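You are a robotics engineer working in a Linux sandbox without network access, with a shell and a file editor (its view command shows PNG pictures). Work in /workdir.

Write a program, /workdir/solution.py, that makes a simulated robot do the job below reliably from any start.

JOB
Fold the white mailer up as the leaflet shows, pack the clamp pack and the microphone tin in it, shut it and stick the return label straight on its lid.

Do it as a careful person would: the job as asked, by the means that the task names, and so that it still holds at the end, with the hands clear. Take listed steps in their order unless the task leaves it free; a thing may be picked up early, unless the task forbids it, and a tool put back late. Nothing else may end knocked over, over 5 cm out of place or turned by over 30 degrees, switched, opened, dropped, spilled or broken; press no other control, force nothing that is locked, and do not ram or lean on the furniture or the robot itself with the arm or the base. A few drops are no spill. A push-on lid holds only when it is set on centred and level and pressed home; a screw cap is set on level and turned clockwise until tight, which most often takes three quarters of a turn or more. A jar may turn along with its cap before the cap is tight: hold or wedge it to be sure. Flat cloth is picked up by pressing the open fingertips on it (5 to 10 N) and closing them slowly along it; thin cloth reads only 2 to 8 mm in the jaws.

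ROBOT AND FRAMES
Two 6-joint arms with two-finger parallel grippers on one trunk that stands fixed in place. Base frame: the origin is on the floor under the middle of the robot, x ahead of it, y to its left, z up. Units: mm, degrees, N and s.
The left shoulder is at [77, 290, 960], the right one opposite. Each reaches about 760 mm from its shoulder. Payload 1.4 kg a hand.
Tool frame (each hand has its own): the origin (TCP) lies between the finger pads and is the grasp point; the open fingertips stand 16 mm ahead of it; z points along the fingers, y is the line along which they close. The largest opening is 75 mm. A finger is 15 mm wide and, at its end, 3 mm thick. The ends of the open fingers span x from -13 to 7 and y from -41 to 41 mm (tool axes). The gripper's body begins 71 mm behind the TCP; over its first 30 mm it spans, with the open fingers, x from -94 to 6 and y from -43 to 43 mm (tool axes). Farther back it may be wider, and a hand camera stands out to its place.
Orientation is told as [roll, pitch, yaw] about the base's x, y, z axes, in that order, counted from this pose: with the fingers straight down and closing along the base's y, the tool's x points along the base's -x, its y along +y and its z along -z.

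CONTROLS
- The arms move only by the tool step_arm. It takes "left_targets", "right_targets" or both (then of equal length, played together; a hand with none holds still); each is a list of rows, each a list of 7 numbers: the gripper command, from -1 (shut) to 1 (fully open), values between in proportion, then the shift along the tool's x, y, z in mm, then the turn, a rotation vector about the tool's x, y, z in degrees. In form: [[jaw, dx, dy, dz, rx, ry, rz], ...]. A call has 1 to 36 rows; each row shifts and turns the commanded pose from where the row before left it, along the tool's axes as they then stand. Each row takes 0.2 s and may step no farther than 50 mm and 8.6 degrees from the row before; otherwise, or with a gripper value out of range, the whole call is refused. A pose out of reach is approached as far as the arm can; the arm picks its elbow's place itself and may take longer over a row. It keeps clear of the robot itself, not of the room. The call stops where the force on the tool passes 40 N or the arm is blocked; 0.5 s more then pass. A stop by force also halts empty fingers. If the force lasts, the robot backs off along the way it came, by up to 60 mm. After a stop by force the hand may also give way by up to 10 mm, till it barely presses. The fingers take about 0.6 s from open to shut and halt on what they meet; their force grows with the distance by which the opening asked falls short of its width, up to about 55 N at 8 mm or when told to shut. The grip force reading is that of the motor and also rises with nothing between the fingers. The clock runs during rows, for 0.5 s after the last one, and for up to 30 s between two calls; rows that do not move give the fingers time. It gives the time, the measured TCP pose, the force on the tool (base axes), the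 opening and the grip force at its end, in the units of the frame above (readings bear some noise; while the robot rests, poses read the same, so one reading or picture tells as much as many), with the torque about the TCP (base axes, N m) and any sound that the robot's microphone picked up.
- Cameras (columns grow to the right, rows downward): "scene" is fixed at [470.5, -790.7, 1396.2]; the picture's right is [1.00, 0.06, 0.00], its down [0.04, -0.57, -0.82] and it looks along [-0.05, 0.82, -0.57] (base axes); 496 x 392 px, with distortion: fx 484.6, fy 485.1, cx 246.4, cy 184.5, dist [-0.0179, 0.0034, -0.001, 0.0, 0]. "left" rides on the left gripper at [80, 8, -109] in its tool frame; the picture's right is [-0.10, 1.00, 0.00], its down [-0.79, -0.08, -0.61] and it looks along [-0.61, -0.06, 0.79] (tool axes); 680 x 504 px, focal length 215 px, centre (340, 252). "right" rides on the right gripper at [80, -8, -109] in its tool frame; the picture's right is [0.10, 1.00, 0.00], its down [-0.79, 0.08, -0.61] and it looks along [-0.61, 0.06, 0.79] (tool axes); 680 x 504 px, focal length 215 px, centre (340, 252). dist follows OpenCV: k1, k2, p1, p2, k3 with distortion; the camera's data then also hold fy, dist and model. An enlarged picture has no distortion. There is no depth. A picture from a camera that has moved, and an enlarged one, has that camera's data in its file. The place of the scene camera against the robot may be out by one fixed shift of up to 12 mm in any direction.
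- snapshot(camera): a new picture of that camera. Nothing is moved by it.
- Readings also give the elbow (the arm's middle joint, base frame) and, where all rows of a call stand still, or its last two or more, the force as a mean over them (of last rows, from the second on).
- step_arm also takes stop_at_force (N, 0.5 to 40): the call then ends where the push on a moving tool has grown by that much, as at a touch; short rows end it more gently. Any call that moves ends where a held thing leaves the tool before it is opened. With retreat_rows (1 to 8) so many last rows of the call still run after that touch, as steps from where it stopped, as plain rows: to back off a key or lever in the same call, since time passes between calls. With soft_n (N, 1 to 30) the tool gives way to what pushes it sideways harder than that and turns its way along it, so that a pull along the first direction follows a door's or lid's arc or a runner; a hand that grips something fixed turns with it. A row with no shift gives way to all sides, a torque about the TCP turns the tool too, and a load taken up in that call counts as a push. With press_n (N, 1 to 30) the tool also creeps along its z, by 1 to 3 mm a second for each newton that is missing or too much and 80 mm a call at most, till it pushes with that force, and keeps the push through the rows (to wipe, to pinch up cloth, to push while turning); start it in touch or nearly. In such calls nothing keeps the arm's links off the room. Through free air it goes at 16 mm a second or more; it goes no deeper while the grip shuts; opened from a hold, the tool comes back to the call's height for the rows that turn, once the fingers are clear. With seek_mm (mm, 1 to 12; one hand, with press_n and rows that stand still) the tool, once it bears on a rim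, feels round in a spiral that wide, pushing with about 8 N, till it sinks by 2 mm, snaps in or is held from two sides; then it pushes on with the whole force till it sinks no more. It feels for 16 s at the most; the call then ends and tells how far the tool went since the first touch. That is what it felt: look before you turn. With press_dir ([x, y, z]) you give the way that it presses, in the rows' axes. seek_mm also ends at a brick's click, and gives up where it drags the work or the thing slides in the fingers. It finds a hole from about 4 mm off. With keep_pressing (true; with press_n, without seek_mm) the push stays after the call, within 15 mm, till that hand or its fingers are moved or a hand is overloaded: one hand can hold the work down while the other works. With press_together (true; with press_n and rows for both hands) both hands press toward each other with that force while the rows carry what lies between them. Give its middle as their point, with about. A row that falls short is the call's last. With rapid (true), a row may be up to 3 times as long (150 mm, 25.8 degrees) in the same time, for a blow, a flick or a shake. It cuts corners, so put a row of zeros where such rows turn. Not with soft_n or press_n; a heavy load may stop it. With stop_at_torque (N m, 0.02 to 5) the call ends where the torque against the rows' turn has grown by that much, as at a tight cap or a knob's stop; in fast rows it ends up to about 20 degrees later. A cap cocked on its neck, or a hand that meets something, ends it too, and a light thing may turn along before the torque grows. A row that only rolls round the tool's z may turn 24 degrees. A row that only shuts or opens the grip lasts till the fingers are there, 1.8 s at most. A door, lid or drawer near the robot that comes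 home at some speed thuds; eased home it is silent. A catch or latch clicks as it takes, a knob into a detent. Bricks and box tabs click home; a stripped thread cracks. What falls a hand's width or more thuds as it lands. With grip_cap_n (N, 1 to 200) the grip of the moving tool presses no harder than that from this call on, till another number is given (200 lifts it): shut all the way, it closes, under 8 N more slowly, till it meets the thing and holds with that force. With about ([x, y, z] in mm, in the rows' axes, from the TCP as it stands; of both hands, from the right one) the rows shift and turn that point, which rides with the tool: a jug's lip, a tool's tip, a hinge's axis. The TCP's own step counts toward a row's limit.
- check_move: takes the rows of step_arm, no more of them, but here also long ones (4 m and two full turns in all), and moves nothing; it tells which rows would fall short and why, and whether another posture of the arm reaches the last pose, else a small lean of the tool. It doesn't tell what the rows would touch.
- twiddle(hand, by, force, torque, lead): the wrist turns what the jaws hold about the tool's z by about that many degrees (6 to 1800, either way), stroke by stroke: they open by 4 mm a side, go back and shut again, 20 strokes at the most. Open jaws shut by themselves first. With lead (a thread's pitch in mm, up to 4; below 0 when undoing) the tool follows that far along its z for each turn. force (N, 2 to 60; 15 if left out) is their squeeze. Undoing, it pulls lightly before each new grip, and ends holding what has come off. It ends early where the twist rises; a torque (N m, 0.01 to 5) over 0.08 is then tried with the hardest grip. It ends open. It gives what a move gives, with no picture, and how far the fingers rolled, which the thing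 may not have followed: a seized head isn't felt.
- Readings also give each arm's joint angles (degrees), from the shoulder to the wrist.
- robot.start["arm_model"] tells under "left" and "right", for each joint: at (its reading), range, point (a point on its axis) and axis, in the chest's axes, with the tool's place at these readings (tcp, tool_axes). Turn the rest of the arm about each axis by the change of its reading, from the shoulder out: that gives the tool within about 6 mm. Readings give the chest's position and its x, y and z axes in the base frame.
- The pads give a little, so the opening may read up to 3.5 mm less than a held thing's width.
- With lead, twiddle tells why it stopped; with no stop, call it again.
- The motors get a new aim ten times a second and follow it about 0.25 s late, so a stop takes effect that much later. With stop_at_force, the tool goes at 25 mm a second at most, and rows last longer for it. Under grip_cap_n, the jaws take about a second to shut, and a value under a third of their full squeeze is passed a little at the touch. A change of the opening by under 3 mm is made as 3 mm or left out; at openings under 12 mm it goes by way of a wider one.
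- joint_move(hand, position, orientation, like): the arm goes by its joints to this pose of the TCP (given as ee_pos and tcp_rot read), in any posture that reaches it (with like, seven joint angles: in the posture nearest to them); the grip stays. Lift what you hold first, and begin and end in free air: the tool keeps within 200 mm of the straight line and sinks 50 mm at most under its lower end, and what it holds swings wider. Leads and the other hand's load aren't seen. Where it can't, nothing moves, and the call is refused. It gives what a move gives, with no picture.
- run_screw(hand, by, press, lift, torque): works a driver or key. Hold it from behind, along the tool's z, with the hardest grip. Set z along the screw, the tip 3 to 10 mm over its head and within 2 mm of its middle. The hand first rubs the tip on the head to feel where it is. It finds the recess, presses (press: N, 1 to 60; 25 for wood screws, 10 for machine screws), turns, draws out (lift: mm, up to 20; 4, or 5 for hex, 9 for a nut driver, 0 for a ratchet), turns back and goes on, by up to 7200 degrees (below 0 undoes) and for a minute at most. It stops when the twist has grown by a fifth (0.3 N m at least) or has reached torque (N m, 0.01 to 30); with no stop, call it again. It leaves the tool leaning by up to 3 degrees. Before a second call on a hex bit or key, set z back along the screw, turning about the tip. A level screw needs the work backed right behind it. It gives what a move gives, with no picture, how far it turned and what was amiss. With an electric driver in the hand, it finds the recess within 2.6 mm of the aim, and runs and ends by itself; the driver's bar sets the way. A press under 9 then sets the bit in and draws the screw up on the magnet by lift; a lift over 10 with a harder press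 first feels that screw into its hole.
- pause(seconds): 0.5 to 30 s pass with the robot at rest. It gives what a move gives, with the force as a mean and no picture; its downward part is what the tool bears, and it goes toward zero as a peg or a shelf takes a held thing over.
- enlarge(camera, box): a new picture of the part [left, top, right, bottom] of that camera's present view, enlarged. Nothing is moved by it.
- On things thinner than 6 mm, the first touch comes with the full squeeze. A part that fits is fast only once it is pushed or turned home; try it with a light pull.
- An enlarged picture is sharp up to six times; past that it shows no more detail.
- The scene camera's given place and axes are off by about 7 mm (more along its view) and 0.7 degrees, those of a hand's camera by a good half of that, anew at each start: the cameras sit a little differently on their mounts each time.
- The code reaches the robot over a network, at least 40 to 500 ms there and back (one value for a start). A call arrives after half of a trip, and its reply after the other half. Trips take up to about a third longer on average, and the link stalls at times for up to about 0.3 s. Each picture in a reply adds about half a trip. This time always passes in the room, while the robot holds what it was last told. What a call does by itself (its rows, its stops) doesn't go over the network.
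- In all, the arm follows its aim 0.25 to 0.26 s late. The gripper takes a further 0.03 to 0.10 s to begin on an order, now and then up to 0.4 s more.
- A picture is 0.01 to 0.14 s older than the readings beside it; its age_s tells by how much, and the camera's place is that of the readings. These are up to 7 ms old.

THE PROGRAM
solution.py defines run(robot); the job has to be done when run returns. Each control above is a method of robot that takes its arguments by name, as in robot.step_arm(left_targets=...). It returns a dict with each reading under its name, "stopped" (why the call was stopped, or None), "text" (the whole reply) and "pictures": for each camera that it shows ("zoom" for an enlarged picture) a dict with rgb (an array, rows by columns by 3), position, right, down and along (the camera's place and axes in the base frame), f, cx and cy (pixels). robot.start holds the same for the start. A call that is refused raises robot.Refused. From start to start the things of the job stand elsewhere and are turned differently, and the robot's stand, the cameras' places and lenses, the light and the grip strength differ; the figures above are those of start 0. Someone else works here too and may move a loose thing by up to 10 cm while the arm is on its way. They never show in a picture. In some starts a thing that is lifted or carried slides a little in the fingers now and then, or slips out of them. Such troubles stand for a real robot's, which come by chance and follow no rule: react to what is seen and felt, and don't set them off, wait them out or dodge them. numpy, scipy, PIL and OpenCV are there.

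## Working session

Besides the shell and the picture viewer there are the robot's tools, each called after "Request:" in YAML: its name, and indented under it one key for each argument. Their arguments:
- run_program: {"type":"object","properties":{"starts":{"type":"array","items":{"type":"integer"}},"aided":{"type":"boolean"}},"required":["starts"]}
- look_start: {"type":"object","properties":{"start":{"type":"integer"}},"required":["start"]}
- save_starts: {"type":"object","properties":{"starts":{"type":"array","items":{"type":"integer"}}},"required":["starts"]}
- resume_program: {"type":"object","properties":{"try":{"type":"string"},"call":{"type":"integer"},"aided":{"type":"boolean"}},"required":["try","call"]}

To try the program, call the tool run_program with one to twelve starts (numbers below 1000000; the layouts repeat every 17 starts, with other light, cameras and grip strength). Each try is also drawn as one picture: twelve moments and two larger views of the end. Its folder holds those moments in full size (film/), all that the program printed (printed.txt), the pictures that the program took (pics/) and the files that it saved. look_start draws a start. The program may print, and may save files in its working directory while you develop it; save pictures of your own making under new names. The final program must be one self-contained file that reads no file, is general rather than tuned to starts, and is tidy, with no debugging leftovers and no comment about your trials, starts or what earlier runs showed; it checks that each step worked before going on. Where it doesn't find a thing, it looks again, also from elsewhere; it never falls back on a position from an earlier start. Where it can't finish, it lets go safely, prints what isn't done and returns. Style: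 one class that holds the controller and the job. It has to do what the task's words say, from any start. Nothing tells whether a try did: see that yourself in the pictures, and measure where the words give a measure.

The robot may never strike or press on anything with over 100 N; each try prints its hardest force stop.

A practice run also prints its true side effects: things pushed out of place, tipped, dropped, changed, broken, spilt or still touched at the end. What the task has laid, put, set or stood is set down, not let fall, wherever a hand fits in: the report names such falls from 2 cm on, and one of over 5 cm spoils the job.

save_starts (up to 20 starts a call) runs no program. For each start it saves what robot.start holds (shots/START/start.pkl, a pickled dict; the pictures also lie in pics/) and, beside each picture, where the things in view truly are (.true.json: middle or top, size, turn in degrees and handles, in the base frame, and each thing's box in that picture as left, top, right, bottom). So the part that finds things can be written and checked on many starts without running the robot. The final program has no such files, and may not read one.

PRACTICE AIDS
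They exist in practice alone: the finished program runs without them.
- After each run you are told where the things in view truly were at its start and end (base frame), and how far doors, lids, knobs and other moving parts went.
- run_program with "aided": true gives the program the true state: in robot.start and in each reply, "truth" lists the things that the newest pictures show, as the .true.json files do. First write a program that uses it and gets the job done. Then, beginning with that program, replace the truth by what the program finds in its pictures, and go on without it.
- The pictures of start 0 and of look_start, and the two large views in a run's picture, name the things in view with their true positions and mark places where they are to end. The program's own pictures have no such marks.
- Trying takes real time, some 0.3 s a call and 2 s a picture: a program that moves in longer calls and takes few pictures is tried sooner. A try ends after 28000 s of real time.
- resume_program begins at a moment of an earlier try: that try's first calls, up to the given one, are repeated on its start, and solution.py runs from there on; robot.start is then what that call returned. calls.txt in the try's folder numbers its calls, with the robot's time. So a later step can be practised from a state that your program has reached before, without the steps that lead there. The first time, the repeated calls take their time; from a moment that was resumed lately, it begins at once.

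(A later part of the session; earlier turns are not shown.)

Request:
run_program:
  starts: [17,21,33]
  aided: true

```text
start 17: the program ran to its end; ended at 579 s after 333 calls; force stops 0; side effects: none; picture: runs/081_start17/film.png
truly, at the start (base frame, mm): white mailer middle [432.0, -6.0, 741.0], turned -121.0 degrees; clamp pack middle [453.0, 277.0, 752.0], turned -25.0 degrees; white mailer inside top [435.0, -8.0, 743.0], turned -121.0 degrees; microphone tin middle [500.0, 360.0, 752.0], turned -29.0 degrees; return label middle [460.0, -315.0, 815.0], turned -101.0 degrees; white mailer left front ear middle [417.0, 122.0, 741.0], turned to -0.0 degrees (shut 90.0, open 0.0); white mailer right front ear middle [312.0, -54.0, 741.0], turned to -0.0 degrees (shut 90.0, open 0.0); white mailer right wall top middle [358.0, -130.0, 741.0], turned to -0.0 degrees (shut 90.0, open 0.0); white mailer right inner wall middle [342.0, -156.0, 741.0], turned to -0.0 degrees (shut 90.0, open 0.0); white mailer front wall middle [364.0, 35.0, 741.0], turned to 0.0 degrees (shut 90.0, open 0.0); white mailer right outer wall middle [374.0, -102.0, 741.0], turned to -0.0 degrees (shut 90.0, open 0.0); white mailer left outer wall middle [489.0, 90.0, 741.0], turned to -0.0 degrees (shut 90.0, open 0.0); white mailer left wall top middle [506.0, 117.0, 741.0], turned to -0.0 degrees (shut 90.0, open 0.0); loan tray middle [477.0, 318.0, 744.0], turned -29.0 degrees; white mailer left inner wall middle [522.0, 144.0, 741.0], turned to -0.0 degrees (shut 90.0, open 0.0); white mailer right back ear middle [447.0, -135.0, 741.0], turned to 0.0 degrees (shut 90.0, open 0.0)
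truly, at the end (base frame, mm): white mailer middle [368.0, -11.0, 741.0], turned -81.0 degrees; clamp pack middle [453.0, 277.0, 752.0], turned -25.0 degrees; white mailer inside top [372.0, -11.0, 743.0], turned -81.0 degrees; microphone tin middle [500.0, 360.0, 752.0], turned -29.0 degrees; return label middle [460.0, -315.0, 815.0], turned -101.0 degrees; white mailer left lid wing middle [407.0, 89.0, 849.0], turned to 1.2 degrees (shut 90.0, open 0.0); white mailer right lid wing middle [435.0, -95.0, 849.0], turned to 1.2 degrees (shut 90.0, open 0.0); white mailer right inner wall middle [395.0, -184.0, 745.0], turned to 0.9 degrees (shut 90.0, open 0.0); white mailer left wall top middle [356.0, 68.0, 799.0], turned to 81.8 degrees (shut 90.0, open 0.0); white mailer right wall top middle [391.0, -153.0, 743.0], turned to 1.0 degrees (shut 90.0, open 0.0); white mailer left outer wall middle [356.0, 71.0, 770.0], turned to 89.6 degrees (shut 90.0, open 0.0); white mailer left inner wall middle [357.0, 64.0, 772.0], turned to 97.4 degrees (shut 90.0, open 0.0); white mailer right outer wall middle [386.0, -122.0, 742.0], turned to 1.6 degrees (shut 90.0, open 0.0); white mailer left front ear middle [327.0, 63.0, 769.0], turned to 89.4 degrees (shut 90.0, open 0.0); white mailer left back ear middle [385.0, 73.0, 769.0], turned to 89.4 degrees (shut 90.0, open 0.0); white mailer right front ear middle [351.0, -92.0, 769.0], turned to 97.1 degrees (shut 90.0, open 0.0)
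truly, parts that move: white mailer left front ear turns from 90 (shut) to 0 (open) degrees: -0 at the start, -77.8 to 172 on the way, 89.4 at the end; white mailer right front ear turns from 90 (shut) to 0 (open) degrees: -0 at the start, -77.8 to 172 on the way, 97.1 at the end; white mailer right wall top turns from 90 (shut) to 0 (open) degrees: -0 at the start, -0 to 2.2 on the way, 1 at the end; white mailer right inner wall turns from 90 (shut) to 0 (open) degrees: -0 at the start, -0 to 1.1 on the way, 0.9 at the end; white mailer front wall turns from 90 (shut) to 0 (open) degrees: 0 at the start, 0 to 160.9 on the way, 89.3 at the end; white mailer right outer wall turns from 90 (shut) to 0 (open) degrees: -0 at the start, -0 to 13.6 on the way, 1.6 at the end; white mailer left outer wall turns from 90 (shut) to 0 (open) degrees: -0 at the start, -0 to 90.6 on the way, 89.6 at the end; white mailer left wall top turns from 90 (shut) to 0 (open) degrees: -0 at the start, -0 to 98.9 on the way, 81.8 at the end
trouble: left hand out of reach, approached as far as the arm can: row 8 (row 8: the arm would meet the robot's body; short by 14.0 mm and 0.0 degrees)

start 21: the program ran to its end; ended at 511 s after 334 calls; force stops 0; side effects: none; picture: runs/081_start21/film.png
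truly, at the start (base frame, mm): white mailer middle [419.0, -56.0, 741.0], turned -113.0 degrees; clamp pack middle [552.0, 277.0, 752.0], turned -140.0 degrees; white mailer inside top [423.0, -58.0, 743.0], turned -113.0 degrees; microphone tin middle [608.0, 199.0, 752.0], turned -144.0 degrees; return label middle [565.0, -445.0, 815.0], turned -76.0 degrees; white mailer right front ear middle [306.0, -119.0, 741.0], turned to -0.0 degrees (shut 90.0, open 0.0); white mailer right outer wall middle [375.0, -159.0, 741.0], turned to -0.0 degrees (shut 90.0, open 0.0); white mailer right wall top middle [362.0, -188.0, 741.0], turned to -0.0 degrees (shut 90.0, open 0.0); white mailer right inner wall middle [350.0, -217.0, 741.0], turned to -0.0 degrees (shut 90.0, open 0.0); white mailer front wall middle [346.0, -25.0, 741.0], turned to 0.0 degrees (shut 90.0, open 0.0); white mailer right back ear middle [451.0, -181.0, 741.0], turned to 0.0 degrees (shut 90.0, open 0.0); white mailer back wall middle [493.0, -88.0, 741.0], turned to -0.0 degrees (shut 90.0, open 0.0); white mailer left front ear middle [387.0, 69.0, 741.0], turned to -0.0 degrees (shut 90.0, open 0.0); white mailer left outer wall middle [463.0, 47.0, 741.0], turned to -0.0 degrees (shut 90.0, open 0.0); white mailer right lid wing middle [528.0, -204.0, 741.0], turned to 0.0 degrees (shut 90.0, open 0.0); white mailer lid middle [564.0, -119.0, 741.0], turned to -0.0 degrees (shut 90.0, open 0.0)
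truly, at the end (base frame, mm): white mailer middle [369.0, -25.0, 741.0], turned -86.0 degrees; clamp pack middle [552.0, 277.0, 752.0], turned -140.0 degrees; white mailer inside top [373.0, -25.0, 743.0], turned -86.0 degrees; microphone tin middle [608.0, 199.0, 752.0], turned -144.0 degrees; return label middle [565.0, -445.0, 815.0], turned -76.0 degrees; white mailer right lid wing middle [428.0, -114.0, 849.0], turned to 1.2 degrees (shut 90.0, open 0.0); white mailer left lid wing middle [415.0, 71.0, 849.0], turned to 1.3 degrees (shut 90.0, open 0.0); white mailer right inner wall middle [382.0, -200.0, 745.0], turned to 0.9 degrees (shut 90.0, open 0.0); white mailer right wall top middle [380.0, -169.0, 743.0], turned to 1.0 degrees (shut 90.0, open 0.0); white mailer left wall top middle [363.0, 55.0, 799.0], turned to 81.6 degrees (shut 90.0, open 0.0); white mailer right outer wall middle [377.0, -137.0, 742.0], turned to 1.4 degrees (shut 90.0, open 0.0); white mailer right front ear middle [346.0, -105.0, 769.0], turned to 95.8 degrees (shut 90.0, open 0.0); white mailer right back ear middle [404.0, -103.0, 769.0], turned to 90.0 degrees (shut 90.0, open 0.0); white mailer left outer wall middle [363.0, 58.0, 770.0], turned to 89.6 degrees (shut 90.0, open 0.0); white mailer left inner wall middle [364.0, 51.0, 772.0], turned to 97.6 degrees (shut 90.0, open 0.0); white mailer left front ear middle [334.0, 52.0, 769.0], turned to 89.4 degrees (shut 90.0, open 0.0)
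truly, parts that move: white mailer right front ear turns from 90 (shut) to 0 (open) degrees: -0 at the start, -78.9 to 172 on the way, 95.8 at the end; white mailer right outer wall turns from 90 (shut) to 0 (open) degrees: -0 at the start, -0 to 13.8 on the way, 1.4 at the end; white mailer right wall top turns from 90 (shut) to 0 (open) degrees: -0 at the start, -0 to 1.8 on the way, 1 at the end; white mailer right inner wall turns from 90 (shut) to 0 (open) degrees: -0 at the start, -0 to 1 on the way, 0.9 at the end; white mailer front wall turns from 90 (shut) to 0 (open) degrees: 0 at the start, 0 to 161.6 on the way, 89.8 at the end; white mailer right back ear turns from 90 (shut) to 0 (open) degrees: 0 at the start, 0 to 170.7 on the way, 90 at the end; white mailer back wall turns from 90 (shut) to 0 (open) degrees: -0 at the start, -0.1 to 89 on the way, 89 at the end; white mailer left front ear turns from 90 (shut) to 0 (open) degrees: -0 at the start, -78.9 to 172 on the way, 89.4 at the end
trouble: a pose is out of reach
trouble: left hand out of reach, approached as far as the arm can: row 8 (row 8: the arm would meet the robot's body; short by 10.0 mm and 0.0 degrees)

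start 33: the program ran to its end; ended at 235 s after 168 calls; force stops 0; side effects: none; picture: runs/081_start33/film.png
truly, at the start (base frame, mm): white mailer middle [272.0, 2.0, 741.0], turned -67.0 degrees; clamp pack middle [346.0, 419.0, 752.0], turned 162.0 degrees; white mailer inside top [276.0, 4.0, 743.0], turned -67.0 degrees; microphone tin middle [310.0, 330.0, 752.0], turned 158.0 degrees; return label middle [298.0, -301.0, 815.0], turned -88.0 degrees; white mailer front wall middle [199.0, -29.0, 741.0], turned to 0.0 degrees (shut 90.0, open 0.0); white mailer right outer wall middle [317.0, -101.0, 741.0], turned to -0.0 degrees (shut 90.0, open 0.0); white mailer right front ear middle [241.0, -123.0, 741.0], turned to -0.0 degrees (shut 90.0, open 0.0); white mailer back wall middle [346.0, 34.0, 741.0], turned to -0.0 degrees (shut 90.0, open 0.0); white mailer right wall top middle [329.0, -130.0, 741.0], turned to -0.0 degrees (shut 90.0, open 0.0); white mailer right back ear middle [385.0, -60.0, 741.0], turned to 0.0 degrees (shut 90.0, open 0.0); white mailer left outer wall middle [228.0, 105.0, 741.0], turned to -0.0 degrees (shut 90.0, open 0.0); white mailer right inner wall middle [342.0, -158.0, 741.0], turned to -0.0 degrees (shut 90.0, open 0.0); white mailer left front ear middle [159.0, 65.0, 741.0], turned to -0.0 degrees (shut 90.0, open 0.0); white mailer left back ear middle [304.0, 127.0, 741.0], turned to 0.0 degrees (shut 90.0, open 0.0); white mailer left lid wing middle [381.0, 150.0, 741.0], turned to 0.0 degrees (shut 90.0, open 0.0)
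truly, at the end (base frame, mm): white mailer middle [339.0, -37.0, 741.0], turned -94.0 degrees; clamp pack middle [346.0, 419.0, 752.0], turned 162.0 degrees; white mailer inside top [343.0, -37.0, 743.0], turned -94.0 degrees; microphone tin middle [310.0, 330.0, 752.0], turned 158.0 degrees; return label middle [298.0, -302.0, 815.0], turned -90.0 degrees; label feeder middle [339.0, -302.0, 777.0], turned -90.0 degrees; loan tray middle [328.0, 375.0, 744.0], turned 158.0 degrees; white mailer right inner wall middle [328.0, -211.0, 742.0], turned to -0.2 degrees (shut 90.0, open 0.0); white mailer right wall top middle [330.0, -180.0, 742.0], turned to -0.0 degrees (shut 90.0, open 0.0); white mailer left inner wall middle [351.0, 138.0, 742.0], turned to -0.1 degrees (shut 90.0, open 0.0); white mailer right front ear middle [254.0, -134.0, 742.0], turned to 0.9 degrees (shut 90.0, open 0.0); white mailer right outer wall middle [332.0, -148.0, 742.0], turned to 0.7 degrees (shut 90.0, open 0.0); white mailer left wall top middle [349.0, 107.0, 742.0], turned to -0.0 degrees (shut 90.0, open 0.0); white mailer right back ear middle [411.0, -144.0, 742.0], turned to 0.3 degrees (shut 90.0, open 0.0); white mailer left front ear middle [268.0, 71.0, 742.0], turned to 0.4 degrees (shut 90.0, open 0.0); white mailer left outer wall middle [347.0, 75.0, 742.0], turned to 0.1 degrees (shut 90.0, open 0.0)
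truly, parts that move: white mailer front wall turns from 90 (shut) to 0 (open) degrees: 0 at the start, -0.1 to 0.3 on the way, 0.3 at the end; white mailer right outer wall turns from 90 (shut) to 0 (open) degrees: -0 at the start, -0 to 0.7 on the way, 0.7 at the end; white mailer right front ear turns from 90 (shut) to 0 (open) degrees: -0 at the start, -0 to 1.2 on the way, 0.9 at the end; white mailer back wall turns from 90 (shut) to 0 (open) degrees: -0 at the start, -0 to 0.2 on the way, 0 at the end; white mailer right wall top turns from 90 (shut) to 0 (open) degrees: -0 at the start, -0.1 to 0.8 on the way, -0 at the end; white mailer right back ear turns from 90 (shut) to 0 (open) degrees: 0 at the start, 0 to 0.3 on the way, 0.3 at the end; white mailer left outer wall turns from 90 (shut) to 0 (open) degrees: -0 at the start, -0.1 to 0.5 on the way, 0.1 at the end; white mailer right inner wall turns from 90 (shut) to 0 (open) degrees: -0 at the start, -0.2 to 0.7 on the way, -0.2 at the end
trouble: right hand out of reach, approached as far as the arm can: row 1 (row 1: the arm would meet the robot's body; short by 11.0 mm and 2.0 degrees)
trouble: stopped in row 7 (left hand): the arm was blocked (hand on something outside); the commanded pose is now the measured one
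Stopped: the blank cannot be brought to the working place. Not done: fold the mailer up, pack the clamp pack, pack the microphone tin, shut the mailer, stick the label on.
```

```bash
cd /workdir; ls runs | tail -12; wc -l dev/*.py
```

```text
075_start0
076_start0
077_start0
078_start0
079_start0
080_start1
080_start10
080_start13
080_start5
081_start17
081_start21
081_start33
     2 dev/all.py
    76 dev/base.py
    17 dev/common.py
   458 dev/core.py
    96 dev/devtools.py
    15 dev/e1.py
    21 dev/e10.py
    33 dev/e11.py
    36 dev/e12.py
    19 dev/e13.py
    11 dev/e14.py
    23 dev/e15.py
     7 dev/e16.py
    22 dev/e17.py
    10 dev/e18.py
    36 dev/e19.py
    27 dev/e2.py
    11 dev/e20.py
    17 dev/e21.py
    26 dev/e22.py
     4 dev/e23.py
     7 dev/e24.py
    12 dev/e25.py
    12 dev/e26.py
    11 dev/e27.py
     5 dev/e28.py
     6 dev/e29.py
    29 dev/e3.py
     6 dev/e30.py
    20 dev/e31.py
     9 dev/e32.py
    17 dev/e33.py
    13 dev/e34.py
    19 dev/e35.py
    18 dev/e36.py
    11 dev/e37.py
     9 dev/e38.py
     8 dev/e39.py
    12 dev/e4.py
     3 dev/e40.py
    11 dev/e41.py
    19 dev/e42.py
    19 dev/e43.py
    20 dev/e5.py
    33 dev/e6.py
    17 dev/e7.py
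    20 dev/e8.py
    20 dev/e9.py
   181 dev/fit.py
    68 dev/flat.py
   434 dev/fold.py
   402 dev/fold_076.py
   402 dev/fold_078.py
   399 dev/fold_firm.py
   256 dev/fold_q.py
   273 dev/fold_q5.py
   228 dev/fold_w.py
   381 dev/job.py
    44 dev/kin.py
   125 dev/plan.py
    81 dev/see.py
    65 dev/things.py
  4692 total
```

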